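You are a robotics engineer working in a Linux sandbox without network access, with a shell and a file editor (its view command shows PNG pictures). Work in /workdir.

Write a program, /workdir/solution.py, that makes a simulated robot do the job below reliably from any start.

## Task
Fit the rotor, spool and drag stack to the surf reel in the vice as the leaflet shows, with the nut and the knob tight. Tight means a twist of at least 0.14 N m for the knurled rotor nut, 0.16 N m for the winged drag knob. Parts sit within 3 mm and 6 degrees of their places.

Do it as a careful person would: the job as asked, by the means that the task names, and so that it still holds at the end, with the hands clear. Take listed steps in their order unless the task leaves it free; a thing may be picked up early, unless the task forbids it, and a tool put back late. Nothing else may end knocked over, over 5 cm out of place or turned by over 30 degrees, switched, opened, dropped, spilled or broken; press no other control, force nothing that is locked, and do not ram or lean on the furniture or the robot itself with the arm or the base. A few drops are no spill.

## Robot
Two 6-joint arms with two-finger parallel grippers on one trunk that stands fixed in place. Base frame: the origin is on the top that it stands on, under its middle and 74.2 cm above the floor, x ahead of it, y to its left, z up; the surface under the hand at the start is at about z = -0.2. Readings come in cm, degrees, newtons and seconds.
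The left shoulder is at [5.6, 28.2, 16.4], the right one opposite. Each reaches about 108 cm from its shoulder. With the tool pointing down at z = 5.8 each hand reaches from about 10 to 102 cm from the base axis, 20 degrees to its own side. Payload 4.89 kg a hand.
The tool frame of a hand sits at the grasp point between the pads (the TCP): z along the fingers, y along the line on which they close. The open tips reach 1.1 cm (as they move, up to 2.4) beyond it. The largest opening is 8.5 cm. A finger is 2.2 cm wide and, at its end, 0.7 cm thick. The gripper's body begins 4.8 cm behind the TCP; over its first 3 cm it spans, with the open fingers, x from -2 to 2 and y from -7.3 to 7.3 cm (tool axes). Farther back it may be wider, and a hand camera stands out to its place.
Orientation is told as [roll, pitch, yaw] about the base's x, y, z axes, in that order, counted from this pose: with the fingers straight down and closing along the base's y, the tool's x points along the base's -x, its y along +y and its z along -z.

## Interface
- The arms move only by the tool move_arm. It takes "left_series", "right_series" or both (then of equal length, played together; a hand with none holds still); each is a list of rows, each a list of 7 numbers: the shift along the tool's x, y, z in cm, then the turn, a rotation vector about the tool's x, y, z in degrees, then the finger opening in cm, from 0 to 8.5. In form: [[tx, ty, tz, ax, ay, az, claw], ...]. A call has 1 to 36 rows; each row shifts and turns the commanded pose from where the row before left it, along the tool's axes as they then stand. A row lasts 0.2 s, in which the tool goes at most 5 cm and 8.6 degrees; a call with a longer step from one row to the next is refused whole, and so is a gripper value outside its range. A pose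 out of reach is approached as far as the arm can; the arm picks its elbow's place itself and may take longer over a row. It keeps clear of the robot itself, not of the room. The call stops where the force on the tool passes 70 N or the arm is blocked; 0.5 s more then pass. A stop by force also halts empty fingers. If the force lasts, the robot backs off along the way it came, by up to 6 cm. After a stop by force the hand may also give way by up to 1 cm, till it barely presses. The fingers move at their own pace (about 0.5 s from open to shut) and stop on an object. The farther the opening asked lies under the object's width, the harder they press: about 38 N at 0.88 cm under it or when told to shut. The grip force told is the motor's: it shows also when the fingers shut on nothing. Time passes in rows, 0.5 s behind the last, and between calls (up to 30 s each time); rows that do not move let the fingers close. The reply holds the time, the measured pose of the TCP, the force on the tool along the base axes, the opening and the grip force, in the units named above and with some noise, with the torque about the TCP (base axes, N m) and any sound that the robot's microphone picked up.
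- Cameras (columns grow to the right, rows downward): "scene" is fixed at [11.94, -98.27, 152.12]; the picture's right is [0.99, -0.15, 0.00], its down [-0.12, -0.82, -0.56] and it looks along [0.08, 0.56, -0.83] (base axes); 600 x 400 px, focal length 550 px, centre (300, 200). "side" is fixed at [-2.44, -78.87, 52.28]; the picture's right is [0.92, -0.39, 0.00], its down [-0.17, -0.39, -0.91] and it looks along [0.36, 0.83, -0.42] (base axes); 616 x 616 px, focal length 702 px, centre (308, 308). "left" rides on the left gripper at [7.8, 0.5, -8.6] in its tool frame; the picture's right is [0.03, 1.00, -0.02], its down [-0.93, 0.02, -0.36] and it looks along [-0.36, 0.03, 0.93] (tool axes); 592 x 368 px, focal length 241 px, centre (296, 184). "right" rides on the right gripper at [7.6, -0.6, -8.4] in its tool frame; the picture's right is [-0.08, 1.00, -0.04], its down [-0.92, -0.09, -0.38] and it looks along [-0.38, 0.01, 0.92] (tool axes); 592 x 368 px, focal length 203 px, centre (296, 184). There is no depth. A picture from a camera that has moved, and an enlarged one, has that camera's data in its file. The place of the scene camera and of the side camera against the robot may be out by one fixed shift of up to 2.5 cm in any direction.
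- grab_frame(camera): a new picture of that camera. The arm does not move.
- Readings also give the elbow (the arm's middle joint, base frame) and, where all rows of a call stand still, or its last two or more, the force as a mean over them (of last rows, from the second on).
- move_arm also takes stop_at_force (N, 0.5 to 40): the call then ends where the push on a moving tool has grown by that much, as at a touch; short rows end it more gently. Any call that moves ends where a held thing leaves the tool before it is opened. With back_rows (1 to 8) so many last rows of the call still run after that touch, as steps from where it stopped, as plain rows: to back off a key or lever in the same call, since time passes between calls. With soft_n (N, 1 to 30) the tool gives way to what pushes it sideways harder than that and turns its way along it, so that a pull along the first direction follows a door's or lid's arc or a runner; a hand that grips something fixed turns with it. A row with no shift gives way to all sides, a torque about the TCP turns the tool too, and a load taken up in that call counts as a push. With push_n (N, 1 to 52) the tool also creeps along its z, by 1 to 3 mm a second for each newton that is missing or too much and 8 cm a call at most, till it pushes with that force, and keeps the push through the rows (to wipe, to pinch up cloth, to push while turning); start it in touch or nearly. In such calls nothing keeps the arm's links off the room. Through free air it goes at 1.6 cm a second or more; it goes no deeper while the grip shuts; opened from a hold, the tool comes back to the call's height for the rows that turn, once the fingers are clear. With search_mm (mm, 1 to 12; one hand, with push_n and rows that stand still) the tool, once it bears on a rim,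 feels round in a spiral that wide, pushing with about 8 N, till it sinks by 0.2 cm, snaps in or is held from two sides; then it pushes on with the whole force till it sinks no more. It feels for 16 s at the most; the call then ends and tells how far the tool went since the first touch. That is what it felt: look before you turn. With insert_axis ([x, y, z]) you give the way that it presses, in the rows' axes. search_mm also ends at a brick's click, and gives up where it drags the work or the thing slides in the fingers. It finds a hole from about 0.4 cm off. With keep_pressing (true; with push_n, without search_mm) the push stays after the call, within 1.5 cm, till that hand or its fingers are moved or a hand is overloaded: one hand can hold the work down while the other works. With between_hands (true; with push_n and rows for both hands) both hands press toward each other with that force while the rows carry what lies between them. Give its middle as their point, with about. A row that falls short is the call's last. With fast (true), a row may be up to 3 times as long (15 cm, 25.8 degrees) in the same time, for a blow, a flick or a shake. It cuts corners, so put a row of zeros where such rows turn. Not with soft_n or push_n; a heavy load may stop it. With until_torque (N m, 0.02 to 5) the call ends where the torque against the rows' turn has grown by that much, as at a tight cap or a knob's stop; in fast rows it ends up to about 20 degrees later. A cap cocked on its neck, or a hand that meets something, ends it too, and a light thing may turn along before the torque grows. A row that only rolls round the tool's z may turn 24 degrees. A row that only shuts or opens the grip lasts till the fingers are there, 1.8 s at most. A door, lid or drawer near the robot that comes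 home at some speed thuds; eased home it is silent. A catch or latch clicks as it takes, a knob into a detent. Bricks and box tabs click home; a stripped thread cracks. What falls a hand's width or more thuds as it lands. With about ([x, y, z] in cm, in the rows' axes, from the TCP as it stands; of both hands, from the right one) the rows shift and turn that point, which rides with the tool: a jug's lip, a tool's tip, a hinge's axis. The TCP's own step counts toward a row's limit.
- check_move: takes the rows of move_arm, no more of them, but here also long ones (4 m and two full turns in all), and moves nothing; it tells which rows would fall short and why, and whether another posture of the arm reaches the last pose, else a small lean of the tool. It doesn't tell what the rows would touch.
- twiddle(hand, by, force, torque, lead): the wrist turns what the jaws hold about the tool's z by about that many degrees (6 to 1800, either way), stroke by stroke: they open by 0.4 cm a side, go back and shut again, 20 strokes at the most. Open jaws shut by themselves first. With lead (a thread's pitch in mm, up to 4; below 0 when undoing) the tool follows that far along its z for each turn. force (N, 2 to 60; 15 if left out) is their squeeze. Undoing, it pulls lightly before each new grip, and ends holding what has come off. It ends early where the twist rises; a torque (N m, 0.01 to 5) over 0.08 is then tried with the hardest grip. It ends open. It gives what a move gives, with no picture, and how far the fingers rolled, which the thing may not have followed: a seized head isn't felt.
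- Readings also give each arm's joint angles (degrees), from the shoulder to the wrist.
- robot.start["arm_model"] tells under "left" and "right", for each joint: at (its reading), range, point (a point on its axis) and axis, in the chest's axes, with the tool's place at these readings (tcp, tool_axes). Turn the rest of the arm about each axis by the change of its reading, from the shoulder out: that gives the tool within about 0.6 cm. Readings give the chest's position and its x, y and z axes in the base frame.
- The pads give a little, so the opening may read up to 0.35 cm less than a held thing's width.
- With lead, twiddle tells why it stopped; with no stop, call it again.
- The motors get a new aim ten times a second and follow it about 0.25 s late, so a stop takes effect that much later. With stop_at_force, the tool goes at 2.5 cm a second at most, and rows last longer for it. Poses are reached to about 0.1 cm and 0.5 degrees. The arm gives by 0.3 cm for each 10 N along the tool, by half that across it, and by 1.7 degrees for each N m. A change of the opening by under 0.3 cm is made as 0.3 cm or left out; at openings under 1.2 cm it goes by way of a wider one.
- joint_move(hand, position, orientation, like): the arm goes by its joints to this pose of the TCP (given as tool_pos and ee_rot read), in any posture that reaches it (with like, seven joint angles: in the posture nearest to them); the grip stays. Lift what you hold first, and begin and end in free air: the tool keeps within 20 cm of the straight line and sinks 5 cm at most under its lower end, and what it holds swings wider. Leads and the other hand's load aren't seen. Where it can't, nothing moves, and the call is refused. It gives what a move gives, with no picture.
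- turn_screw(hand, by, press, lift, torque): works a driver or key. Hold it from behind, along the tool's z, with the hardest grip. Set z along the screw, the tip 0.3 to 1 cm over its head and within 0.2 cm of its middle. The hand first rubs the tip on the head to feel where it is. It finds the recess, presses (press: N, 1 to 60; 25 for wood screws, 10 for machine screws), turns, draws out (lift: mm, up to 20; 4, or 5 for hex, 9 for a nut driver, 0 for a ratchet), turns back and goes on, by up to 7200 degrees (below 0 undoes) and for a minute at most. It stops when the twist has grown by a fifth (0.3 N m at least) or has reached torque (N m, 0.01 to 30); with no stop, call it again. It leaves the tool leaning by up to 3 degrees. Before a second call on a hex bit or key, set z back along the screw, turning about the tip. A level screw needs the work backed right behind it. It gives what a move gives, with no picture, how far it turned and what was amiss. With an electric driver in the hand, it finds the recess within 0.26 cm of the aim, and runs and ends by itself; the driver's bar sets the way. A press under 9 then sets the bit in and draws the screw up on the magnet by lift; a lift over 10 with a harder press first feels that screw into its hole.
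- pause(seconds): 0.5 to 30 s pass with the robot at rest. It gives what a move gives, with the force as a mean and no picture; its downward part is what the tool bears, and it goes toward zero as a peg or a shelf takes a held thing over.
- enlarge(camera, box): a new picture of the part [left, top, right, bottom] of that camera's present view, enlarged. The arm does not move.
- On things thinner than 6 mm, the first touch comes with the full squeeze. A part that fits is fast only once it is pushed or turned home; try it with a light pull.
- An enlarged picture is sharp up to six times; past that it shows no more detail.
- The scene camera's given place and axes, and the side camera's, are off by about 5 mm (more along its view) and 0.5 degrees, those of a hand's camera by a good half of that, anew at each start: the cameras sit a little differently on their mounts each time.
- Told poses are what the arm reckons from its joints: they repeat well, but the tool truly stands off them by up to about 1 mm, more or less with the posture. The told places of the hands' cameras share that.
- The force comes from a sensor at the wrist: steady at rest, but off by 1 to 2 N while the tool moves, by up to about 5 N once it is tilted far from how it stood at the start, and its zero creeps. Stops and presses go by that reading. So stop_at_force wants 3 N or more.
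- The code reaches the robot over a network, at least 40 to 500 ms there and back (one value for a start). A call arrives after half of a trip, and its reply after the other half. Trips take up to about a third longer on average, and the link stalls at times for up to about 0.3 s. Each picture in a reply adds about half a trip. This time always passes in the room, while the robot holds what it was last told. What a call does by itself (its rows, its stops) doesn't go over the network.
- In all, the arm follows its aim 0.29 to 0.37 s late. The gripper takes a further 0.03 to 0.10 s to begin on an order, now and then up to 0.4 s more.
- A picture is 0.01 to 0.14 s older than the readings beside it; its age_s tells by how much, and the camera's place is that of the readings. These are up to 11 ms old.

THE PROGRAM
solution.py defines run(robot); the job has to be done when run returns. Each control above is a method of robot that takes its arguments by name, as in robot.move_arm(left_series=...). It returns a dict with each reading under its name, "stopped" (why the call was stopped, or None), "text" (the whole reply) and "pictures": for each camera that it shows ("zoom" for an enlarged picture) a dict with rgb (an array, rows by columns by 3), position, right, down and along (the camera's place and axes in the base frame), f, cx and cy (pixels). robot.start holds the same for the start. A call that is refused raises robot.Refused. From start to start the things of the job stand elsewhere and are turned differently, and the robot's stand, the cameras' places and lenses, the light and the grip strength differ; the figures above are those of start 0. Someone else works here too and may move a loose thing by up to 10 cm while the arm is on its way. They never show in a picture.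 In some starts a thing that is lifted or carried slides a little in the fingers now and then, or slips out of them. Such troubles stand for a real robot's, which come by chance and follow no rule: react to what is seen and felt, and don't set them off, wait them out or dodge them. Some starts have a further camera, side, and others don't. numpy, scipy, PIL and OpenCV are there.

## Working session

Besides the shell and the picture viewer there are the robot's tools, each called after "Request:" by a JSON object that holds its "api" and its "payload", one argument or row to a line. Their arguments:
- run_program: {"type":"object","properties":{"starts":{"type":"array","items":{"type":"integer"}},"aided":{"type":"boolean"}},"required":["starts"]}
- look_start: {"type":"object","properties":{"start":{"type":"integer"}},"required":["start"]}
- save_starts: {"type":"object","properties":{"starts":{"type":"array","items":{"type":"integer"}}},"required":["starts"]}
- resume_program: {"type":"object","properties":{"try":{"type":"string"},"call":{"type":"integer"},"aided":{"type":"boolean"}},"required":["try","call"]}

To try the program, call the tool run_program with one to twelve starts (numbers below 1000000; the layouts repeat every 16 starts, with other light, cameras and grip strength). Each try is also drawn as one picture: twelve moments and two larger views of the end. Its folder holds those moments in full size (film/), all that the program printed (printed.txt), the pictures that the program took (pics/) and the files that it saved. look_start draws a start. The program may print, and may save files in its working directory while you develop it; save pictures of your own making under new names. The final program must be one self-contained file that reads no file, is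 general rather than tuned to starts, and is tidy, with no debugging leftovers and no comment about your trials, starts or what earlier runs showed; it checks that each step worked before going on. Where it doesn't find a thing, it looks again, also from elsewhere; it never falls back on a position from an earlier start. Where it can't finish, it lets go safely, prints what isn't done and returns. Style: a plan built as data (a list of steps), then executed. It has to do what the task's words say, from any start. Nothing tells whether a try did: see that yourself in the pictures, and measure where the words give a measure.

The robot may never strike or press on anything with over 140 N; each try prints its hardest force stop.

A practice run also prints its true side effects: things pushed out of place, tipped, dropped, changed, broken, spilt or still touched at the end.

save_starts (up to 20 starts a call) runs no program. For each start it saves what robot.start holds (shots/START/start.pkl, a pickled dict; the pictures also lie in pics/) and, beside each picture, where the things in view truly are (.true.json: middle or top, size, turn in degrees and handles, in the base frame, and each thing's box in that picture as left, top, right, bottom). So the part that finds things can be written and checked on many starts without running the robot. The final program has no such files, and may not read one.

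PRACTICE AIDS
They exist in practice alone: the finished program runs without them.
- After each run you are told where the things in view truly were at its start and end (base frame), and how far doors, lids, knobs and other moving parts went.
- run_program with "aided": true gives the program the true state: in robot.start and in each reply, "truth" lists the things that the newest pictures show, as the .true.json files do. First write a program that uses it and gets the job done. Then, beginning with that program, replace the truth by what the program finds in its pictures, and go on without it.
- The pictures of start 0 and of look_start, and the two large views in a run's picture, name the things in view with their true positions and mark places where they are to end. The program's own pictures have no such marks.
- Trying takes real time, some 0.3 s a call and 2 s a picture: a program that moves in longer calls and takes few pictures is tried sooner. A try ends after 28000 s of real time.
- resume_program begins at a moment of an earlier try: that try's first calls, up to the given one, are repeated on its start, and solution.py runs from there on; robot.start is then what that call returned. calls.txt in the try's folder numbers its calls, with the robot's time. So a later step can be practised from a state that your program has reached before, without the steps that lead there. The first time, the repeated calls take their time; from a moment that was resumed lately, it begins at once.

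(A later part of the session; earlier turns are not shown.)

```bash
cd /workdir && wc -l src/*.py && cat src/g_job.py
```

```text
   112 src/a_geometry.py
    77 src/b1_shapes.py
   313 src/b2_parts.py
   325 src/c_vision.py
   159 src/d_bench.py
   240 src/e_arm.py
   189 src/f_pilot.py
   721 src/g_job.py
    96 src/h_plan.py
  2232 total
# ---------------------------------------------------------------- the work

ATTEMPTS = 14        # how often a part is gone for
HOPELESS = 30.0      # the cost at which a grasp is not worth trying
FINGER_PLAY = 1.0    # by how much the fingers open wider than a part
DEEPEST = -6.95      # how far down the shaft the fingertips get before the palm meets its tip
TILTS = (-40, -32, -20, -10, 0, 10, 20, 30, 40, 50, 58)
LAYING_TILTS = (-47, 66)
SURVEY_ROUNDS = (((36, 26), (36, 8)), ((36, 40), (36, 32), (36, 17)))   # ahead, to the arm's own side
NEAR_ROUND = ((18, 8), (18, 26))
LEANS = range(0, 18, 2)
GAUGE_VIEWS = ((-90, 14, 8), (-90, -22, 7), (-30, 0, 7), (30, 0, 15), (90, -22, 7), (90, 14, 8))   # yaw, tilt, distance


@dataclass
class Find:
    merit: float
    part: Part
    pose: np.ndarray
    pictures: list


@dataclass
class Grasp:
    cost: float
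    arm: Arm
    grip: Grip
    local: np.ndarray   # the tool's pose in the part's frame
    opening: float
    swing: np.ndarray = None   # for a part that has to be laid down again: how the hand turns before that


def righting_swing(part, local, tilt):
    """The turn of the hand that brings a toppled part nearer to upright, or nought if there is none."""
    for swing in (part.swing, -part.swing):
        gain = tilt_of(part.stance) - tilt_of(local @ turn(swing) @ inverse(local) @ part.stance)
        if gain > min(0.9 * norm(swing), 80) and LAYING_TILTS[0] <= tilt + swing[1] <= LAYING_TILTS[1]:
            return swing
    return Y * 0


class Job:
    """The skills from which the steps of the plan are made."""

    def __init__(self, robot, parts):
        self.bench = Bench(parts, lean_of_stand(robot.start))
        self.pilot = Pilot(robot, self.bench)
        self.tips = {}                          # the reel's frame as each arm has measured it
        self.leans = {}                         # by how much each hand has to lean to have room at the shaft
        self.yaws = dict.fromkeys(parts, 0.0)   # how each fitted part is turned against the reel

    # -------- looking round

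    def overfly(self, spots, arms):
        """Takes pictures from above these spots, or from a little farther ahead where an arm has no room."""
        for arm, (x, y) in itertools.product(arms, spots):
            views = (self.pilot.look_down(x + ahead, -y * arm.linkage.inward, [arm]) for ahead in range(0, 9, 2))
            self.bench.pictures += next(filter(None, views), [])

    def survey(self):
        """Finds the reel first. Only when that has told where walls may stand do the elbows go back for nearer views."""
        for spots in SURVEY_ROUNDS:
            self.overfly(spots, self.pilot.arms)
            if len(self.bench.pictures) > 4 and self.bench.find_reel():
                self.bench.map_surroundings()
                self.overfly(NEAR_ROUND, self.pilot.arms[::-1])
                while self.fill_in(22):
                    self.bench.find_reel()
                self.bench.find_reel()
                self.bench.map_surroundings()
                return
        raise Trouble("the reel is not to be seen")

    def outward(self, arm, lean):
        """The turn by which a hand at the shaft leans away from its arm's base."""
        return turn(level(heading(place(self.bench.reel) - arm.linkage.shoulder) + 90) * lean)

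    def least_lean(self, arm):
        """Nought, unless the reel stands so near to the arm's base that an upright hand would leave the elbow no room."""
        tip = place(self.bench.reel)
        obstacles, upright = self.pilot.surroundings(arm, tip), hand_down(Z * 2.4, heading(tip - arm.linkage.shoulder))

        def shortfall(lean):
            postures = [arm.linkage.posture(shift(tip + Z * height) @ self.outward(arm, lean) @ upright) for height in (-5, 3)]
            return -min(self.pilot.gaps(arm, posture, hand_boxes(3), obstacles)[2:5].min(initial=0) for posture in postures)
        return min(LEANS, key=shortfall)

    def gauge(self, arm):
        """Measures the shaft from several sides, and with it how the camera sits on the hand. Tells whether it could."""
        tip, views = place(self.bench.reel), []
        for yaw, tilt, distance in GAUGE_VIEWS:
            view = hand_down(Z * 0, heading(tip - arm.linkage.shoulder) + yaw) @ turn(Y * tilt) @ shift(-Z * distance)
            for tool in (shift(tip) @ self.outward(arm, lean) @ view for lean in LEANS):
                if self.pilot.can_stand(arm, tool) and arm.sees_past_itself(tool, tip - Z * 5):
                    self.pilot.travel(arm, tool)
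                    views.append(arm.look_at(tip - Z * 5, 4.6))
                    break
        if len(views) >= 4 and (tip := arm.camera.calibrate(views, tip)) is not None:
            self.tips[arm] = shift(tip)
        self.trace("gauge", SHAFT, self.tips.get(arm), views, x=np.r_[place(arm.camera.correction), rotvec_of(arm.camera.correction)], good=float(arm in self.tips))
        return arm in self.tips

    def measure_reel(self):
        for arm in 2 * sorted(self.pilot.arms, key=lambda arm: self.bother(arm, place(self.bench.reel))):
            if arm not in self.tips and self.gauge(arm):
                self.bench.fix_reel(place(self.tips[arm]))
                self.bench.map_surroundings()
        if not self.tips:
            raise Trouble("the shaft could not be measured")
        for arm, tip in self.tips.items():
            tip[:3, :3], self.leans[arm] = self.bench.reel[:3, :3], self.least_lean(arm)

    def bother(self, arm, spot):
        """How unhandy it is for an arm to work at this spot."""
        return abs(norm((spot[:2] - arm.linkage.shoulder[:2])) - 45) / 40 + 0.25 * (arm is not self.pilot.arm)

    def arms_for(self, spot):
        return sorted(self.tips or self.pilot.arms, key=lambda arm: self.bother(arm, spot))

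    def overlooks(self):
        return carry(self.bench.reel, grid([-14, 2, 16], [-28, -9, 9, 28], [0]).reshape(-1, 3))[:, :2]

    def look_down(self, spot, arms=None):
        pictures = self.pilot.look_down(*spot[:2], arms or self.arms_for(spot))
        for picture in pictures:
            self.bench.note(picture)
        return pictures

    def look_for_changes(self, part, before):
        """Takes a picture of the survey again. Whatever is new in it may be the part."""
        for after in self.look_down(place(before.pose), [arm for arm in self.pilot.arms if arm.camera is before.camera])[1:]:
            self.bench.add_sightings(part, novelties(before, after, self.bench.height + BOARD))
            self.trace("changes", None, None, [after], n=novelties(before, after, self.bench.height + BOARD).round(1).tolist())

    def peer_at(self, spot):
        """Looks from the side at a place that the reel hides from above."""
        for arm in self.arms_for(spot):
            with contextlib.suppress(Trouble):
                self.bench.note(self.pilot.close_up(arm, spot, 3, []).levelled(spot, 7))
                return

    def fill_in(self, spacing):
        """Looks down on the least well seen place round the reel, if no view so far is this near it. Returns the pictures."""
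        distances = cdist(self.overlooks(), [place(picture.pose)[:2] for picture in self.bench.pictures]).min(1)
        spots = self.overlooks()[np.argsort(-distances)[:np.sum(distances > spacing)]]
        fresh = next(filter(None, (self.pilot.look_down(*spot, self.arms_for(spot)) for spot in spots)), [])
        self.bench.pictures += fresh
        self.bench.map_surroundings()
        return fresh

    def take_stock(self):
        """Picks out the parts in the pictures, and takes more of them while any part is missing."""
        fresh = self.bench.pictures
        while fresh:
            for picture in fresh:
                self.bench.note(picture)
            fresh = [] if self.bench.all_sighted() else self.fill_in(14)

    # -------- finding a part

    def recognise(self, part, spot, pictures):
        """The part as the pictures show it near this spot, or None."""
        pose, support = hunt(part, spot, 1.2, pictures)
        if support < 0.75:
            pose, support = max((pose, support), hunt(part, spot, 3.2, pictures), key=lambda fit: fit[1])
        colour = np.mean([likeness(part, pose, picture, part.telltales) for picture in pictures])
        if part.on_its_side and part.shape is None:
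            pose = min((pose @ part.stance @ turn(Z * roll) @ inverse(part.stance) for roll in range(360)), key=tilt_of)
        self.trace("inspect", part, pose, pictures, support=support, colour=colour, foot=pose[2, 3] - self.bench.height, stance=tilt_of(part.stance))
        rests = -0.4 < pose[2, 3] - self.bench.height < 2.2 and tilt_of(pose) < 50
        if not rests or support < 0.6 + 0.08 * part.toppled or support * colour < part.recognised_at:
            return None
        if part.radius * np.radians(tilt_of(pose)) < 0.2:
            pose = shift(part.middle(pose) - Z * part.height / 2) @ turn(Z * heading(pose[:3, 0]))
            pose[2, 3] = min(pose[2, 3], self.bench.height + 2 * BOARD)
        return Find(support * colour ** 0.3 - tilt_of(pose) / 500, part, pose, pictures)

    def inspect(self, arms, guises, spot, shunned=()):
        """Looks closely at a spot, with the first of the arms that can. Returns the best find of a part's guises, or None."""
        for arm in arms:
            with contextlib.suppress(Trouble):
                pictures = self.pilot.close_ups(arm, spot + Z * guises[0].height / 2, guises[0].radius, shunned)
                finds = [self.recognise(part, spot, pictures) for part in guises]
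                return max(filter(None, finds), key=lambda find: find.merit, default=None)
        return None

    def inspect_again(self, arms, guises, found):
        """Takes a better look at a find. A part on its side is viewed from its ends, which tell which way round it lies."""
        broadside = [(found.pose @ turn(X * slant))[:3, :3] @ -Z for slant in range(-45, 46, 15) if found.part.on_its_side]
        return self.inspect(arms, guises, place(found.pose), broadside)

    def spots_to_try(self, part, last_seen):
        """Where the part may be: first by the pictures at hand, then by new ones, the nearest to its last place first."""
        yield from self.bench.leads(part, 0.45)[:4]
        for before in sorted(self.bench.pictures[1::2], key=lambda picture: norm(place(picture.pose) - last_seen)):
            self.look_for_changes(part, before)
            yield from self.bench.leads(part, 0.4)[:2]
        for spot in sorted(self.overlooks(), key=lambda spot: norm(spot - last_seen[:2])):
            self.look_down(spot)
            yield from self.bench.leads(part, 0.4)[:2]
        for spot in carry(self.bench.reel, grid([-3, 1, 5], [-3, 3], [-SHAFT_HEIGHT]).reshape(-1, 3)):
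            self.peer_at(spot)
            yield from [lead for lead in self.bench.leads(part, 0.2) if norm(lead - spot) < 7][:1]
        yield from self.bench.leads(part, 0.15)[:6]

    def find(self, part, guises, last_seen):
        """The part in one of its guises, or None."""
        tried = []
        for spot in self.spots_to_try(part, last_seen):
            self.bench.forget(spot, max(1.6, 1.2 * part.radius), [part])
            if sum(norm(spot - other) < 1.6 for other in tried) < 2:
                tried.append(spot)
                found = self.inspect(self.arms_for(spot), guises, spot)
                if found and (found.part.toppled or norm((place(found.pose) - spot)[:2]) > 1.2):
                    found = self.inspect_again(self.arms_for(spot), guises, found)
                if found:
                    return found
        return None

    # -------- taking it

    def clutter(self, part, pose, pictures):
        """Low things next to the part on which a fingertip might land: edges that stand up, or what covers the bench."""
        chart = Chart(place(pose) - part.radius - 2, place(pose) + part.radius + 2, 0.04)
        top = self.bench.ground_under(part, pose) + BOARD
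        found = np.ones(chart.shape, bool)
        for picture in pictures:
            flat = picture.from_above(cv2.GaussianBlur(picture.colours, (0, 0), 1), chart, top - 0.1)
            sharp = norm(cv2.Laplacian(cv2.GaussianBlur(np.log(flat + 20), (0, 0), 1), -1)) > 0.025
            sharp, bare = ndimage.binary_dilation(sharp, iterations=2), is_bare(cv2.blur(flat, (5, 5)))
            brink = np.all([ndimage.binary_dilation(ndimage.binary_erosion(side, iterations=12, border_value=1), iterations=26)
                            for side in (bare, ~bare)], axis=0)
            found &= ndimage.binary_erosion(picture.from_above(picture.unhidden, chart, top), iterations=8)
            found &= sharp | ~bare if top < self.bench.height + BOARD + 0.5 else sharp & ~brink
        places = chart.places(4 * np.argwhere(found[::4, ::4]))
        places = places[norm(places - part.middle(pose)[:2]) > part.radius + 0.4]
        return balls(np.c_[places, np.full(len(places), top)], 0)

    def grasps(self, arm, part, pose, failed):
        """All ways to lay hold of the part, rated without regard to what is round it."""
        floor = self.bench.ground_under(part, pose) + 0.15 - pose[2, 3]
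        for grip in part.grips + part.dabs:
            plays = [0] if isinstance(grip, Dab) else [FINGER_PLAY, FINGER_PLAY / 2]
            for yaw, tilt, play in itertools.product(grip.yaws, TILTS, plays):
                if (local := grip.tool(yaw, tilt, floor)) is not None:
                    changes = [inverse(old) @ pose @ local for old in failed]
                    repeats = sum(min(abs(change[1, 1]), change[2, 2]) > 0.85 and norm(place(change)) < 3 for change in changes)
                    effort = norm(rotvec_of(inverse(arm.tool) @ pose @ local)) / 1500
                    cost = grip.demerit + 0.6 * (FINGER_PLAY - play) + effort + 3 * repeats
                    grasp = Grasp(cost + max(tilt / 45, -tilt / 15), arm, grip, local, grip.width + play)
                    upward = (inverse(local) @ part.stance)[:3, 2]
                    if (upward[0] > 0.1 and upward[2] < 0.05 and play) if part.toppled else abs(tilt) >= self.leans[arm]:
                        yield grasp
                    if part.toppled:
                        swing = righting_swing(part, local, tilt) if play else Y * 0
                        yield replace(grasp, cost=cost + 3 if swing.any() else grasp.cost + 5, swing=swing)

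    def best_grasp(self, arm, step, part, pose, clutter, failed):
        obstacles, ground = self.pilot.surroundings(arm, place(pose)), self.bench.ground_under(part, pose)
        best = Grasp(HOPELESS, arm, None, None, 0)
        for grasp in sorted(self.grasps(arm, part, pose, failed), key=lambda grasp: grasp.cost):
            if grasp.cost >= best.cost:
< truncated lines 273-442 >
...m.tool, corners_of(finger_boxes(arm.opening)[:2]))[..., 2].min()
        grounded = any(fingertips < bounds_of(shape)[2, 1] + 0.03 for shape in self.bench.fitted)
        return self.foot_height(arm) < (-0.13 if grounded else -0.3)

    def rise(self, arm):
        arm.glide(self.pilot.standoff(arm, arm.tool, Z, max(self.bench.reel[2, 3] + 6.5 - arm.tool[2, 3], 1)), 2)

    def thread(self, arm, step):
        """Lowers the part in the fingers over the shaft as far as the hand can go, and lets go of it."""
        part, held = arm.load
        if angle_between(-Z, held[:3, 2]) > TILTS[-1] + 1:
            _, yaw, limit = self.sidelong_way(arm, step, inverse(held), arm.opening + FINGER_PLAY)
        else:
            yaws = range(0, 360, 15) if step.yaw is None else [step.yaw]
            yaw, limit = self.roomiest_yaw(arm, yaws, step.seat, inverse(held), arm.opening + FINGER_PLAY), -np.inf
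        self.yaws[part] = yaw

        def tool_for(height):
            return self.on_shaft(arm, height, yaw) @ inverse(arm.load[1])

        self.pilot.travel(arm, tool_for(3))
        for _ in range(4):
            for _ in range(4):
                arm.glide(tool_for(1), 1)
                if self.check_load(arm) < 0.2:
                    break
            arm.settle(tool_for(0.5))
            fingertips = carry(inverse(arm.load[1]), Z * finger_reach(arm.opening))[2]
            lowest = max(step.seat - 0.15, DEEPEST - fingertips, limit)
            hit = arm.feel(tool_for(max(lowest, -0.8)), TOUCH, 0.15)
            self.trace("down", part, None, [], hit=hit, foot=self.foot_height(arm), F=arm.force)
            if not (entered := self.has_entered(arm)):
                arm.bear([arm.tool] * 2, 6, search_mm=3)
                self.trace("searched", part, None, [], foot=self.foot_height(arm), F=arm.force, text=arm.readings["stopped"])
            elif not hit:
                arm.feel(tool_for(lowest), TOUCH, 0.4)
                self.trace("down", part, None, [], foot=self.foot_height(arm), F=arm.force)
            if entered or self.foot_height(arm) < -0.2:
                arm.release(arm.opening + FINGER_PLAY)
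                self.rise(arm)
                return
        self.rise(arm)
        raise Trouble(f"the {part.name} does not go over the shaft")

    def press(self, arm, step, force):
        """Presses on a fitted part with the fingertips, astride the shaft. Returns by how much they stop too high."""
        opening, face = step.press.opening, step.press.face
        local = hand_down(Z * finger_reach(opening))
        expected = max(step.seat + face, step.press.deepest)
        yaws = range(0, 360, 30) if len(step.part.yaws) == 1 else self.yaws[step.part] + np.array([90, 270])
        yaw = self.roomiest_yaw(arm, yaws, expected, local, opening)

        def tool_for(height):
            return self.eased(arm, self.on_shaft(arm, max(height, step.press.deepest), yaw) @ local, opening)

        above = tool_for(max(expected, 0) + 2.5)
        self.pilot.travel(arm, above, opening)
        if not arm.feel(tool_for(expected + 0.5), TOUCH, 0.5) or force > TOUCH:
            arm.feel(tool_for(expected - 0.5), force, 0.12)
        excess = arm.tool[2, 3] - tool_for(expected)[2, 3]
        self.trace("pressed", step.part, None, [], excess=excess, F=arm.force)
        arm.glide(above, 2.5)
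        return excess

    def set_down(self, arm, tool):
        """Lowers the part in the fingers towards this pose of the tool until it rests, and lets go without a nudge."""
        self.pilot.travel(arm, self.pilot.standoff(arm, shift(Z) @ tool, -tool[:3, 2], 5))
        if not arm.feel(shift(Z) @ tool, TOUCH, 0.45):
            arm.feel(tool, TOUCH)
        for _ in range(2):
            arm.release(arm.opening + FINGER_PLAY / 2)
        arm.glide(shift(Z * 0.2) @ arm.tool @ shift(-Z * 1.5), 0.5)
        self.back_out(arm)

    def put_back(self, arm, pose, tool):
        """Sets the part in the fingers down where it was taken from."""
        self.set_down(arm, shift(place(pose) - place(tool @ arm.load[1])) @ tool)

    def turn_over(self, arm, grasp):
        """Lays a toppled part down in the open, as much nearer to upright as the grasp allows. Returns the spot."""
        laid = grasp.local @ turn(grasp.swing)
        bounds = bounds_of(moved(laid @ arm.load[1], arm.load[0].body))
        laid = shift(-np.r_[bounds[:2].mean(1), bounds[2, 0] + 0.1]) @ laid
        obstacles, boxes = self.pilot.surroundings(arm), hand_boxes(grasp.opening + FINGER_PLAY)
        next_hold = hand_down(place(laid), heading((laid @ arm.load[1])[:3, 2]))

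        def demerit(spot, room):
            apart = gap_between(moved(shift(spot), balls(Z * 6, 6)), obstacles)
            return norm(spot - place(self.bench.reel)) / 30 + self.bother(arm, spot) - min(room, 7) / 3 - apart / 4

        def cramp(tool):
            return sum(crowding(self.pilot.room(arm, tool @ shift(-Z * off), boxes, obstacles, low=True) - 2) for off in (0, 8))

        spots = sorted(self.bench.open_spots(), key=lambda open_spot: demerit(*open_spot))[:40]
        stands = [(demerit(spot, room), shift(spot) @ turn(Z * yaw)) for spot, room in spots for yaw in range(0, 360, 30)]
        costs = [cost + cramp(stand @ laid) + min(cramp(stand @ next_hold), 6) + min(cramp(stand @ next_hold @ turn(Y * 50)), 2)
                 for cost, stand in stands]
        if min(costs, default=np.inf) > HOPELESS / 2:
            raise Trouble("there is no open place on the bench")
        stand = stands[np.argmin(costs)][1]
        self.trace("laying", arm.load[0], stand, [], cost=min(costs), cramp=cramp(stand @ laid), at=place(stand))
        self.set_down(arm, stand @ laid)
        return place(stand)

    def sees_seated(self, arm, step):
        """Whether the camera shows the part on its seat, from where the hand is or else from two more sides."""
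        part, pictures = step.part, []
        seat = self.on_shaft(arm, step.seat, self.yaws[part])
        while len(pictures) < 3:
            pictures.append(self.pilot.close_up(arm, part.middle(seat), part.radius, pictures) if pictures
                            else arm.look_at(part.middle(seat), part.radius + 1.5))
            pose, support = refine(part, seat, pictures[-1:], near(seat, [0.02] * 3 + [0.5] * 3, seat))
            self.trace("seated", part, pose, pictures[-1:], support=support, colour=likeness(part, pose, pictures[-1]))
            if support > 0.5 and likeness(part, pose, pictures[-1]) > 0.42:
                return True
        return False

    def is_home(self, arm, step):
        """Whether the part is on its seat. Where the fingertips reach it, they press it home and feel its height."""
        within_reach = step.seat + step.press.face > step.press.deepest
        if not within_reach and self.sees_seated(arm, step):
            return True
        for force in (10, 20, 35):
            excess = self.press(arm, step, force)
            if excess < 0.22:
                return (within_reach and excess > -0.25) or self.sees_seated(arm, step)
        raise Trouble(f"the {step.part.name} sticks {excess:.1f} cm above its seat")

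    def align(self, arm, step):
        """Turns a fitted part about the shaft until it stands as the leaflet shows. Tells whether it had to."""
        part, seat = step.part, self.on_shaft(arm, step.seat, step.yaw)
        for attempt in range(5):
            pictures = self.pilot.close_ups(arm, part.middle(seat), part.radius)
            pose, _ = refine(part, best_turn(part, seat, range(360), pictures), pictures)
            error = heading((inverse(seat) @ pose)[:3, 0])
            self.trace("aligned", part, pose, pictures, error=error)
            if abs(error) < 3:
                return attempt > 0
            turns = [seat @ turn(Z * yaw) for yaw in np.linspace(error, 0, int(abs(error) / 3) + 2)]
            hold = min((grip.tool(yaw, 0, 0) for grip in part.grips for yaw in grip.yaws),
                       key=lambda hold: sum(self.awkwardness(arm, stop @ hold, 2) for stop in [*turns[::8], seat]))
            apart = part.grips[0].width + FINGER_PLAY
            first, *onward = (self.eased(arm, stop @ hold, apart) for stop in turns)
            self.pilot.travel(arm, self.pilot.standoff(arm, first, Z, 5), apart)
            if not arm.feel(first, TOUCH, 0.4):
                arm.grip(0)
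                arm.play(onward, stop_at_force=12)
                self.trace("turned", part, None, [], F=arm.force, M=arm.moment, w=arm.opening, stopped=arm.readings["stopped"])
                arm.grip(apart)
            self.rise(arm)
        raise Trouble(f"the {part.name} stays turned by {error:.0f} degrees")

    def bring(self, step, found, failed):
        """One try at getting a part that was found onto the shaft. Tells whether it left the fingers near the shaft."""
        part, pose, grasp, lifted = found.part, found.pose, None, False
        try:
            grasp, pose = self.choose_grasp(step, found, failed)
            failed.append(pose @ grasp.local)
            self.approach(part, pose, grasp)
            if isinstance(grasp.grip, Dab):
                self.bench.expect(step.part, self.drag_clear(grasp.arm, part, pose))
                return False
            self.take(step.part, pose @ part.stance, grasp)
            lifted = True
            self.lift(grasp.arm, pose)
            if grasp.swing is not None:
                self.bench.expect(step.part, self.turn_over(grasp.arm, grasp))
                return False
            self.thread(grasp.arm, step)
            return True
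        except Lost as loss:
            print(f"Looking again: {loss}.")
            if lifted:
                failed.pop()
        except Trouble as trouble:
            print(f"Trying again: {trouble}.")
            if lifted and grasp.arm.load:
                self.put_back(grasp.arm, pose @ part.stance, pose @ grasp.local)
                lifted = False
            if not lifted:
                self.bench.expect(step.part, place(pose))
        return lifted and norm(place(grasp.arm.tool) - place(self.bench.reel)) < 11

    def fit(self, step):
        part, failed, last_seen = step.part, [], place(self.bench.reel)
        guises, found = [part, *TOPPLED.get(part, [])], self.find(part, [part], last_seen)
        for attempt in range(ATTEMPTS):
            if attempt or not found:
                found = self.find(part, guises, last_seen) or self.find(part, guises, last_seen)
            if not found:
                raise Trouble(f"the {part.name} is nowhere to be seen")
            at_the_shaft = self.bring(step, found, failed)
            arm = self.pilot.arm
            last_seen = carry(arm.tool, Z * 2)
            if at_the_shaft and self.is_home(arm, step):
                if step.yaw is not None:
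                    self.align(arm, step)
                self.bench.mount(part, self.on_shaft(arm, step.seat, self.yaws[part]))
                return
            self.look_down(last_seen)
        raise Trouble(f"the {part.name} could not be brought to the shaft")

    # -------- screwing it down

    def wring(self, arm, enough):
        """Grips the part and turns it on in small steps. Returns the greatest twist that it has withstood."""
        arm.rest()
        idle, greatest = arm.moment[2], 0.0
        arm.grip(0)
        for _ in range(12):
            arm.play([arm.tool @ turn(Z * 3.5)])
            at_once = arm.moment[2]
            arm.rest()
            greatest = max(greatest, (at_once + arm.moment[2]) / 2 - idle)
            self.trace("twist", None, None, [], M=(at_once + arm.moment[2]) / 2 - idle, w=arm.opening)
            if greatest >= enough:
                break
        return greatest

    def screw_down(self, arm, step, height):
        """Screws a part down from this height in half turns, then wrings it until it bears well over the twist asked for.

        Where the readings at rest do not show that twist, a further stroke has to be stopped by it.
        """
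        part, grip = step.part, step.part.grips[0]
        apart, twists, resisted = 2 * part.radius + FINGER_PLAY, [], False

        def tool_for(yaw):
            return self.eased(arm, self.on_shaft(arm, height) @ grip.tool(yaw, 0, 0), grip.width)

        def present_yaw():
            return heading(-(inverse(self.tips[arm]) @ arm.tool)[:3, 0])

        tools = [tool_for(self.yaws[part] + yaw) for yaw in grip.yaws]
        tool = min((tool for tool in tools if arm.linkage.posture(tool) is not None),
                   key=lambda tool: abs(arm.linkage.posture(tool)[5] + 50))
        self.pilot.travel(arm, self.pilot.standoff(arm, tool, Z, 3), apart)
        if arm.feel(tool, TOUCH, 0.5):
            raise Trouble(f"the fingers do not get round the {part.name}")
        for _ in range(30):
            arm.settle(tool)
            if not twists:
                arm.grip(0)
                stroke, limit = 90 - arm.posture[5], 1.16 * step.twist if resisted else 0.12
                resisted = "torque" in (arm.play(arm.roll(stroke), until_torque=limit, push_n=3) or "")
                self.trace("stroke", part, None, [], stopped=bool(resisted), M=arm.moment[2], F=arm.force, w=arm.opening)
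                arm.grip(apart)
                height = max(height - THREAD_PITCH * stroke / 360, step.seat)
            if twists or resisted:
                twist = max(self.wring(arm, 1.6 * step.twist), limit)
                arm.grip(apart)
                if twist > step.twist:
                    twists.append(twist)
                if twist >= 1.6 * step.twist or sum(twist > 1.15 * step.twist for twist in twists) == 3:
                    break
            arm.follow(arm.roll(-180 if arm.posture[5] > 30 else 0))
            tool = tool_for(present_yaw())
        else:
            raise Trouble(f"the {part.name} does not get tight")
        self.yaws[part] = present_yaw()
        self.rise(arm)
        excess = self.press(arm, step, TOUCH)
        if excess > 0.25:
            raise Trouble(f"the {part.name} is fast {excess:.1f} cm above its seat")

    def tighten(self, step):
        """Tightens a part. If it has dragged along the one under it, that is set right and the twist is tried again."""
        for height in (step.seat + THREAD_LENGTH, step.seat):
            self.screw_down(self.pilot.arm, step, height)
            if step.over is None or not self.align(self.pilot.arm, step.over):
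                return

    # -------- leaving

    def let_go(self):
        """Frees the working hand wherever it is. What it holds is first lowered until it rests on something."""
        arm = self.pilot.arm
        if arm.load:
            arm.feel(shift(Z * (self.bench.height - arm.tool[2, 3])) @ arm.tool, TOUCH, 0.45)
        arm.release(arm.opening + FINGER_PLAY)
        self.back_out(arm)

    def withdraw(self):
        for arm in self.pilot.arms:
            self.pilot.park(arm)

    def trace(self, *a, **k):
        pass
```

```bash
cd /workdir && sed -n 270,445p src/g_job.py
```

```text
            swept = hand_boxes(grasp.opening)
            swept[:, 2, 0] -= 8
            lowest = carry(tool, corners_of(swept))[..., 2].min(1) - ground
            room = min(self.pilot.room(arm, tool, swept, obstacles, low=True), lowest[4:].min(),
                       self.pilot.room(arm, stations[0], hand_boxes(grasp.opening), obstacles, low=True))
            in_the_way = np.sum(np.clip(1 - gaps_to_boxes(swept[:2], tool, clutter) / 0.6, 0, 1))
            grasp.cost += crowding(room) + min(in_the_way / 25, 1.5) + 10 * max(0.05 - lowest[:2].min(), 0)
            grasp.cost += sum(self.awkwardness(arm, station, grasp.opening) for station in stations[1:])
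            if part.toppled and grasp.swing is None:
                grasp.cost += 2 * self.sidelong_way(arm, step, inverse(part.stance) @ grasp.local, grasp.opening)[0]
            best = min(best, grasp, key=lambda grasp: grasp.cost)
        return best

    def choose_grasp(self, step, found, failed):
        """The best grasp of either arm. If it is the other arm's, that one takes its own look at the part if it can."""
        part, pose = found.part, found.pose
        clutter = self.clutter(part, pose, found.pictures)
        grasp = min((self.best_grasp(arm, step, part, pose, clutter, failed) for arm in self.tips),
                    key=lambda grasp: grasp.cost + self.bother(grasp.arm, place(pose)))
        if grasp.arm is not self.pilot.arm and (again := self.inspect_again([grasp.arm], [part], found)):
            pose = again.pose
            grasp = self.best_grasp(grasp.arm, step, part, pose, clutter, failed)
        if grasp.cost >= HOPELESS:
            raise Trouble(f"neither hand can get at the {part.name}")
        self.trace("grasp", part, pose, found.pictures, cost=grasp.cost, side=grasp.arm.side, tilt=angle_between(-Z, grasp.local[:3, 2]), swing=grasp.swing, kind=type(grasp.grip).__name__, _clutter=clutter, _local=grasp.local)
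        return grasp, pose

    def back_out(self, arm):
        arm.glide(self.pilot.standoff(arm, arm.tool, -arm.tool[:3, 2], 3), 2)

    def approach(self, part, pose, grasp):
        """Brings the fingers slowly into place, with a last look at the part on the way."""
        arm, tool = grasp.arm, pose @ grasp.local
        hover = tool @ shift(-Z * (part.height - grasp.grip.low + 0.9))
        self.pilot.travel(arm, self.pilot.standoff(arm, hover, -tool[:3, 2], 5), grasp.opening)
        try:
            if arm.feel(hover, TOUCH, 0.45):
                raise Trouble(f"the hand met something on its way to the {part.name}")
            arm.settle(hover)
            picture = arm.look_at(part.middle(pose), 1.15 * part.radius + 0.8)
            picture.mask(self.pilot.surroundings(arm, place(pose)), part.middle(pose))
            _, support = refine(part, pose, [picture], near(pose, [0.04] * 3 + [0.5] * 3, pose))
            self.trace("hover", part, pose, [picture], support=support)
            if support < 0.3 and picture.shows(picture.project(carry(pose @ part.stance, part.edges[0].points))).mean() > 0.2:
                raise Lost(f"the {part.name} has been moved")
            arm.feel(tool, TOUCH, 0.3)
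            if norm(place(arm.tool) - place(tool)) > 0.25:
                raise Trouble(f"the fingers met something beside the {part.name}")
        except Trouble:
            self.back_out(arm)
            raise

    def bear_down(self, arm, force):
        arm.feel(shift(-Z * 0.8) @ arm.tool, TOUCH, 0.1)
        arm.bear([arm.tool] * 6, force)

    def take(self, part, pose, grasp):
        arm, grip = grasp.arm, grasp.grip
        if isinstance(grip, Pinch):
            self.bear_down(arm, 10)
            arm.claw = grip.width - 0.28
            arm.bear([arm.tool] * 3, 10)
        else:
            arm.grip(0)
        self.trace("gripped", part, pose, [], w=arm.opening, F=arm.force)
        if abs(arm.opening - grip.width) > 0.35 or arm.squeeze < 3:
            arm.grip(max(arm.opening + 0.4, grasp.opening))
            self.back_out(arm)
            raise Trouble(f"the fingers did not shut squarely on the {part.name}")
        arm.load = part, inverse(arm.tool) @ pose
        self.bench.forget(part.middle(pose), part.radius + 0.7)

    def lift(self, arm, pose):
        on_a_peg = pose[2, 3] > self.bench.height + 1.6 * BOARD
        arm.glide(shift((1.2 if on_a_peg else 0.4) * pose[:3, 2]) @ arm.tool, 0.4)
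        self.back_out(arm)

    def drag_clear(self, arm, part, pose):
        """Drags the part under the fingertips to where there is more room round it. Returns that spot."""
        obstacles = self.pilot.surroundings(arm, place(pose))
        column = moved(shift(place(pose)), rod(Z * 0.5, Z * 10, 0.5))

        def demerit(way):
            steps = [shift(way * share) for share in (0.25, 0.5, 0.75, 1)]
            scraping = min(min(gap_between(moved(step @ pose, part.body), obstacles),
                               self.pilot.room(arm, step @ arm.tool, arm.boxes(), obstacles, low=True)) for step in steps)
            elbow_room = gap_between(swollen(moved(steps[-1], column), part.radius), obstacles)
            return 10 * max(0.3 - scraping, 0) - elbow_room + 2 * self.bench.covered(place(pose) + way, part.radius)

        way, start = min(4 * level(np.arange(0, 360, 15)), key=demerit), place(arm.tool)
        self.bear_down(arm, 4)
        arm.bear(arm.line(shift(way) @ arm.tool, 0.3), 4, stop_at_force=10)
        self.trace("dragged", part, None, [], way=way, went=place(arm.tool) - start, F=arm.force)
        spot = place(pose) + place(arm.tool) - start
        self.back_out(arm)
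        return spot

    def check_load(self, arm):
        """Sees how the part lies in the fingers now. Returns how far it is off from where it was thought to be."""
        part, held = arm.load
        if min(abs(arm.opening - grip.width) for grip in part.grips) > 0.5:
            raise Lost(f"the {part.name} slipped out of the fingers")
        pose = arm.tool @ held
        picture = arm.look_at(part.middle(pose), 1.15 * part.radius + 0.9)
        pinch = arm.tool @ shift(Z * (finger_reach(arm.opening) - 0.5))
        now, support = refine(part, pose, [picture], near(pose, [0.03, 0.02, 0.02, 1, 1, 1], pinch))
        self.trace("held", part, now, [picture], support=support, colour=likeness(part, now, picture), d=place(inverse(arm.tool) @ now) - place(held), r=rotvec_of(inverse(arm.tool) @ now @ inverse(held)), _expected=pose)
        if support < 0.65:
            guesses = [pinch @ shift(Z * depth) @ turn([roll, pitch, 0]) @ inverse(pinch) @ pose
                       for depth in (-0.3, 0, 0.3, 0.6) for roll in (-3, 0, 3) for pitch in range(-24, 25, 8)]
            slid = locate(part, guesses, within(1.1, 0.1, 0.15, step=0.04) @ pinch[:3, :3].T, [picture],
                          near(pose, [0.2, 0.02, 0.1, 2, 4, 1], pinch))
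            now, support = max((now, support), slid, key=lambda fit: fit[1])
            self.trace("slid", part, now, [picture], support=support, colour=likeness(part, now, picture), d=place(inverse(arm.tool) @ now) - place(held), r=rotvec_of(inverse(arm.tool) @ now @ inverse(held)))
        if support > 0.45:
            arm.load = part, inverse(arm.tool) @ now
        return np.max(norm(moved(arm.load[1], part.body) - moved(held, part.body)))

    # -------- putting it on the shaft

    def on_shaft(self, arm, height, yaw=0.0):
        return self.tips[arm] @ shift(Z * height) @ turn(Z * yaw)

    def eased(self, arm, tool, opening):
        """A pose at the shaft; an upright one is leant about the fingertips as the arm needs it, without lowering them."""
        if angle_between(tool[:3, 2], -Z) > 1:
            return tool
        pivot, pads = shift(carry(tool, Z * finger_reach(opening))), corners_of(finger_boxes(opening)[:2])
        leant = pivot @ self.outward(arm, self.leans[arm]) @ inverse(pivot) @ tool
        return shift(Z * (carry(tool, pads)[..., 2].min() - carry(leant, pads)[..., 2].min())) @ leant

    def awkwardness(self, arm, tool, opening):
        """How cramped a pose at the shaft is, and how far the hand has to turn to take it."""
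        obstacles, tool = self.pilot.surroundings(arm, place(self.bench.reel)), self.eased(arm, tool, opening)
        if arm.linkage.posture(tool, spare=5) is None:
            return np.inf
        room = self.pilot.room(arm, tool, hand_boxes(opening), obstacles)
        return crowding(room) + norm(rotvec_of(inverse(arm.tool) @ tool)) / 1500

    def roomiest_yaw(self, arm, yaws, height, local, opening):
        """The best of these turns about the shaft for a hand that comes down it, posed so, as far as this height."""
        return min(yaws, key=lambda yaw: sum(self.awkwardness(arm, self.on_shaft(arm, stop, yaw) @ local, opening)
                                             for stop in (3, height)))

    def sidelong_way(self, arm, step, local, opening):
        """For a hand that holds a part from the side: how awkward it is at best, at which turn, and how low the foot gets."""
        height = max(step.seat, -1 - carry(local, Z * finger_reach(opening))[2]) + 1.3
        yaw = self.roomiest_yaw(arm, range(0, 360, 10), height, local, opening)

        def awkwardness(foot):
            return self.awkwardness(arm, self.on_shaft(arm, foot, yaw) @ local, opening)

        at_best = awkwardness(height)
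        while height > step.seat and awkwardness(height - 0.3) < 3:
            height -= 0.3
        return at_best, yaw, height

    def foot_height(self, arm):
        return (inverse(self.tips[arm]) @ arm.tool @ arm.load[1])[2, 3]

    def has_entered(self, arm):
        """Whether the shaft is well inside the part's bore, or as far as it gets before the fingertips meet the stack."""
        fingertips = carry(arm.tool, corners_of(finger_boxes(arm.opening)[:2]))[..., 2].min()
        grounded = any(fingertips < bounds_of(shape)[2, 1] + 0.03 for shape in self.bench.fitted)
        return self.foot_height(arm) < (-0.13 if grounded else -0.3)

    def rise(self, arm):
        arm.glide(self.pilot.standoff(arm, arm.tool, Z, max(self.bench.reel[2, 3] + 6.5 - arm.tool[2, 3], 1)), 2)

    def thread(self, arm, step):
        """Lowers the part in the fingers over the shaft as far as the hand can go, and lets go of it."""
        part, held = arm.load
        if angle_between(-Z, held[:3, 2]) > TILTS[-1] + 1:
            _, yaw, limit = self.sidelong_way(arm, step, inverse(held), arm.opening + FINGER_PLAY)
        else:
            yaws = range(0, 360, 15) if step.yaw is None else [step.yaw]
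```

```bash
cd /workdir && cat src/f_pilot.py src/h_plan.py
```

```text
# ---------------------------------------------------------------- finding ways

PARKED = np.array([0.0, -6, 34, -80, 0, 0])


def crowding(gap):
    """How much a narrow gap counts against a pose."""
    return 20 * max(0.1 - gap, 0) + 3 * max(1.2 - gap, 0) ** 2 + 0.1 * max(2.5 - gap, 0)


def winding_way(linkage, start, goal, clear):
    """A way through a narrow place, by two trees of postures that grow at random until they can be joined; or None."""
    dice = np.random.default_rng(0)
    trees = [[start]], [[goal]]
    for side in 400 * [0, 1]:
        branch = trees[side][dice.integers(len(trees[side]), size=2).max()]
        tool = shift(dice.normal(Z * 3, 5)) @ linkage.tool(branch[-1]) @ turn(dice.normal(0, 12, 3))
        if (twig := linkage.posture(tool, spare=0)) is not None and clear(branch[-1], tuple(twig)):
            root = next(index for index, stop in enumerate(branch) if clear(stop, tuple(twig)))
            trees[side].append([*branch[:root + 1], tuple(twig)])
            if clear(trees[1 - side][-1][-1], tuple(twig)):
                return trees[0][-1] + trees[1][-1][::-1]
    return None


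class Pilot:
    """Moves the arms clear of the workplace. One arm works at a time; the other stands upright."""

    def __init__(self, robot, bench):
        readings = dict(robot.start)
        self.bench = bench
        self.arms = [Arm(robot, readings, side) for side in ("left", "right")]

    def other(self, arm):
        return self.arms[arm is self.arms[0]]

    def surroundings(self, arm, without=None):
        other = self.other(arm).linkage
        return np.concatenate([self.bench.obstacles(without), self.bench.pole, other.foot,
                               swollen(np.concatenate(other.shape(PARKED)), 1.5)])

    def gaps(self, arm, posture, boxes, obstacles):
        """The gaps round the arm in this posture; its links have to keep more distance than the hand.

        They are: hand to the low things on the bench, hand to obstacles, hand to its own arm,
        wrist to the arm's base, links to obstacles, and anything to the walls.
        """
        if posture is None:
            return np.full(6, -np.inf)
        tool = arm.linkage.tool(posture)
        upper, fore, wrist = arm.linkage.shape(posture)
        base, links = np.concatenate([upper, arm.linkage.foot]), np.concatenate([upper, fore, wrist])
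        own = np.concatenate([base, fore])
        outermost = np.concatenate([links, balls(carry(tool, corners_of(boxes)), 0)])
        widest = np.concatenate([outermost, swollen(fore, 1.2)])
        to_walls = self.bench.walls[:, 2] - widest[:, :2] @ self.bench.walls[:, :2].T - widest[:, 3:]
        heights = outermost[:, 2] - outermost[:, 3] - self.bench.height - LOW_THINGS
        return np.array([heights.min(), *(gaps_to_boxes(boxes, tool, shape).min(initial=AMPLE) for shape in (obstacles, own)),
                         gap_between(swollen(wrist, 3.3), base),
                         min(gap_between(swollen(links, 1), obstacles), heights[:len(links)].min()),
                         to_walls.min(initial=AMPLE) - 1])

    def room(self, arm, tool, boxes, obstacles, low=False):
        """The least gap round the arm with its tool at this pose. A hand that works low down is let near the bench."""
        return self.gaps(arm, arm.linkage.posture(tool), boxes, obstacles)[int(low):].min()

    def way(self, arm, goal):
        """Postures that lead to the goal, as directly as the room allows."""
        obstacles, boxes, start, goal = self.surroundings(arm), arm.boxes(), tuple(arm.posture), tuple(goal)
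        ends = [(end, np.maximum(self.gaps(arm, end, boxes, obstacles), least) - 0.3)
                for end, least in ((start, -np.inf), (goal, 0))]

        def roomy(posture, margin):
            """A gap that is narrow at an end may stay so, except that the hand has to get away from things."""
            allowed = np.min([gaps + (np.arange(6) < 2) * 0.15 * length([posture, end]) for end, gaps in ends], axis=0)
            return np.all(self.gaps(arm, posture, boxes, obstacles) >= np.minimum(allowed, margin))

        def detours(posture, far):
            tool = arm.linkage.tool(posture)
            steps = [Z * 0, Z * 7, -7 * tool[:3, 2], Z * 15, -15 * tool[:3, 2], Z * 26]
            steps += [Z * rise + 0.7 * rise * level(side) for rise in far for side in range(0, 360, 60)]
            return [tuple(p) for step in steps if (p := arm.linkage.posture(shift(step) @ tool, spare=0)) is not None]

        def length(stops):
            return norm(np.diff([place(arm.linkage.tool(stop)) for stop in stops], axis=0)).sum()

        @cache
        def clear(a, b, margin=ROOMY / 3):
            count = int(max(length([a, b]) / 2.5, np.abs(np.subtract(a, b)).max() / 8) * ROOMY / margin) + 2
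            return all(roomy(posture, margin) for posture in np.linspace(a, b, count)[1:])

        for margin, far in ((ROOMY, ()), (ROOMY, (10, 18)), (ROOMY / 2, (10, 18))):
            ways = [(start, a, b, goal) for a in detours(start, far) for b in detours(goal, far)]
            for stops in sorted(ways, key=length):
                if all(clear(*stops[first:first + 2], margin) for first in (0, 2, 1)):
                    return np.array(stops)
        if not (stops := roomy(goal, 0) and winding_way(arm.linkage, start, goal, clear)):
            raise Trouble(f"the {arm.side} arm has no clear way")
        arm.wary += 1
        return np.array(stops)

    def swing(self, arm, goal):
        poses = []
        for a, b in itertools.pairwise(self.way(arm, goal)):
            if np.abs(a - b).max() > 0.05:
                steps = [inverse(p) @ q for p, q in itertools.pairwise(map(arm.linkage.tool, np.linspace(a, b, 21)))]
                count = int(20 * max(max(norm(place(step)) / 4.3, norm(rotvec_of(step)) / 7.6) for step in steps)) + 1
                poses += [arm.linkage.tool(p) for p in [*np.linspace(a, b, count + 1)[1:], b]]
        if poses:
            arm.follow(poses[:-1])

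    def park(self, arm):
        if np.abs(arm.posture - PARKED).max() > 3:
            self.swing(arm, PARKED)

    def travel(self, arm, tool, opening=None):
        """Takes the hand to this pose. It gets this opening on the way, or at the end if it starts from a narrow place."""
        goal = arm.linkage.posture(tool)
        if goal is None:
            raise Trouble(f"a pose is out of the {arm.side} arm's reach")
        self.park(self.other(arm))
        self.arm = arm
        if opening is not None and self.gaps(arm, arm.posture, hand_boxes(opening), self.surroundings(arm))[1:3].min() > 1:
            arm.claw = opening
        self.swing(arm, goal)
        if opening not in (None, arm.claw):
            arm.grip(opening)

    def can_stand(self, arm, tool, boxes=hand_boxes(WIDE_OPEN)):
        return self.room(arm, tool, boxes, self.surroundings(arm)) >= ROOMY

    def standoff(self, arm, tool, way, least):
        """The nearest pose along this way, at least so far off, with as much room as there is before anything bars it."""
        obstacles = self.surroundings(arm)
        poses = [shift(way * distance) @ tool for distance in np.arange(least, least + 16, 1.5)]
        gaps = np.array([self.gaps(arm, arm.linkage.posture(pose), arm.boxes(), obstacles) for pose in poses])
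        barred = np.any(gaps < np.minimum(np.maximum.accumulate(gaps) - 0.3, 0.5), axis=1)
        gaps = gaps[np.cumsum(barred) == 0]
        return poses[np.argmin(np.sum(np.minimum(gaps - ROOMY, 0) ** 2 - 50 * np.minimum(gaps, 0), axis=1))]

    def look_down(self, x, y, arms):
        """A wide and a closer picture from straight above this spot, by the first of the arms that gets there."""
        ahead = self.bench.across()
        for arm in arms:
            tool = frame(np.cross(Z, ahead), ahead, -Z, np.array([x, y, 48.0])) @ inverse(arm.mount)
            if self.can_stand(arm, tool):
                with contextlib.suppress(Trouble):
                    self.travel(arm, tool, WIDE_OPEN)
                    return [arm.look(), arm.look(np.r_[arm.lens.size / 4, arm.lens.size * 3 / 4])]
        return []

    def viewpoint(self, arm, target, radius, sights, shunned):
        """A handy pose with a free view of the target, well aside from these sights and if possible from the shunned ones."""
        obstacles = np.concatenate([self.surroundings(arm, target), arm.linkage.foot])
        offsets = obstacles[:, :3] - target
        yaw = heading(target - arm.linkage.shoulder) - np.clip(arm.posture[5], -90, 90)
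        choices = []
        for slant, azimuth in itertools.product((17, 30, 45), range(0, 360, 30)):
            sight = carry(turn(Z * azimuth) @ turn(Y * slant), -Z)
            if any(angle_between(sight, other) < 28 for other in sights):
                continue
            beside = (norm(np.cross(offsets, sight)) - obstacles[:, 3])[offsets @ sight < -1]
            hidden = np.clip(1 - np.min(beside, initial=99) / (radius + 0.4), 0, 2)
            hidden += 0.5 * any(angle_between(sight, other) < 28 for other in shunned)
            for distance, spin in itertools.product((19, 27), (0, 70, -70)):
                upright = hand_down([0, 0, 0], yaw + spin)
                aim = carry(upright, Z * distance - place(arm.mount))
                tool = shift(target) @ swivel(aim, sight) @ upright @ shift(-Z * distance)
                effort = angle_between(aim, sight) + 0.1 * abs(spin) + 0.5 * norm(place(tool) - place(arm.tool))
                choices.append((effort + slant + 2 * distance + 150 * hidden, tool))
        tools = (tool for _, tool in sorted(choices, key=lambda choice: choice[0]) if self.can_stand(arm, tool))
        return next((tool for tool in tools if arm.sees_past_itself(tool, target)), None)

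    def close_up(self, arm, target, radius, earlier, shunned=()):
        """One more enlarged picture of the target, from another side than the earlier ones."""
        tool = self.viewpoint(arm, target, radius, [target - place(picture.pose) for picture in earlier], shunned)
        if tool is None:
            raise Trouble(f"the {arm.side} hand has no view of a spot")
        self.travel(arm, tool, WIDE_OPEN)
        picture = arm.look_at(target, 1.15 * radius + 1.3)
        picture.mask(self.surroundings(arm, target), target)
        return picture

    def close_ups(self, arm, target, radius, shunned=()):
        first = self.close_up(arm, target, radius, [], shunned)
        return [first, self.close_up(arm, target, radius, [first], shunned)]


# ---------------------------------------------------------------- the plan

THREAD_PITCH = 0.1
THREAD_LENGTH = 0.62


@dataclass(frozen=True)
class Do:
    what: str
    skill: object

    def __str__(self):
        return self.what

    def execute(self, job):
        self.skill(job)


@dataclass(frozen=True)
class Press:
    """How a part is pressed home: the fingers' opening, the height of the face they meet, how far down they get."""
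    opening: float
    face: float
    deepest: float = DEEPEST


@dataclass(frozen=True)
class Fit:
    """Put a part on the shaft. Its foot ends at the height seat, counted from the shaft's tip."""
    part: Part
    seat: float
    press: Press
    yaw: float = None   # its turn against the reel, if that matters

    def __str__(self):
        return f"fit the {self.part.name}"

    def execute(self, job):
        job.fit(self)


@dataclass(frozen=True)
class Tighten:
    """Screw a part down to its seat, with at least this twist (N m)."""
    part: Part
    seat: float
    press: Press
    twist: float
    over: Fit = None   # the step that fitted the part under it, if that one has to keep its turn

    def __str__(self):
        return f"tighten the {self.part.name}"

    def execute(self, job):
        job.tighten(self)


INTO_THE_SPOOL = Press(1.1, 0.15, deepest=-1.4)
FIT_ROTOR = Fit(ROTOR, -7.33, Press(2.4, 2.15), yaw=0)
PLAN = [
    Do("survey the bench", Job.survey),
    Do("measure the reel", Job.measure_reel),
    Do("take stock of the parts", Job.take_stock),
    Fit(BEARING, -7.98, Press(1.5, 0.8)),
    Fit(CLUTCH, -7.15, Press(1.7, 1.2)),
    Fit(HOOD, -7.6, Press(1.7, 1.85)),
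    FIT_ROTOR,
    Fit(NUT, -4.53, Press(1.4, 1.35)),
    Tighten(NUT, -5.15, Press(1.4, 1.35), twist=0.14, over=FIT_ROTOR),
    Fit(CLICK, -3.78, Press(1.2, 0.75)),
    Fit(SPOOL, -5.15, Press(4.0, 4.35)),
    Fit(CARBON, -2.58, INTO_THE_SPOOL),
    Fit(STEEL, -2.43, INTO_THE_SPOOL),
    Fit(CARBON, -2.28, INTO_THE_SPOOL),
    Fit(BRONZE, -2.13, INTO_THE_SPOOL),
    Fit(CARBON, -1.98, INTO_THE_SPOOL),
    Fit(PLATE, -1.8, Press(1.2, 0.6)),
    Fit(KNOB, -0.55, Press(1.4, 2.3)),
    Tighten(KNOB, -1.17, Press(1.4, 2.3), twist=0.16),
    Do("take the hands away", Job.withdraw),
]


def run(robot):
    job = Job(robot, [step.part for step in PLAN if isinstance(step, Fit)])
    for index, step in enumerate(PLAN):
        try:
            step.execute(job)
        except Exception as trouble:   # whatever has gone wrong, the hands have to let go and leave
            print(f"Could not {step}: {trouble}.")
            print("Not done: " + "; ".join(map(str, PLAN[index:])) + ".")
            for way_out in (job.let_go, job.withdraw):
                with contextlib.suppress(Trouble):
                    way_out()
            return
        print(f"Done: {step}.")
```

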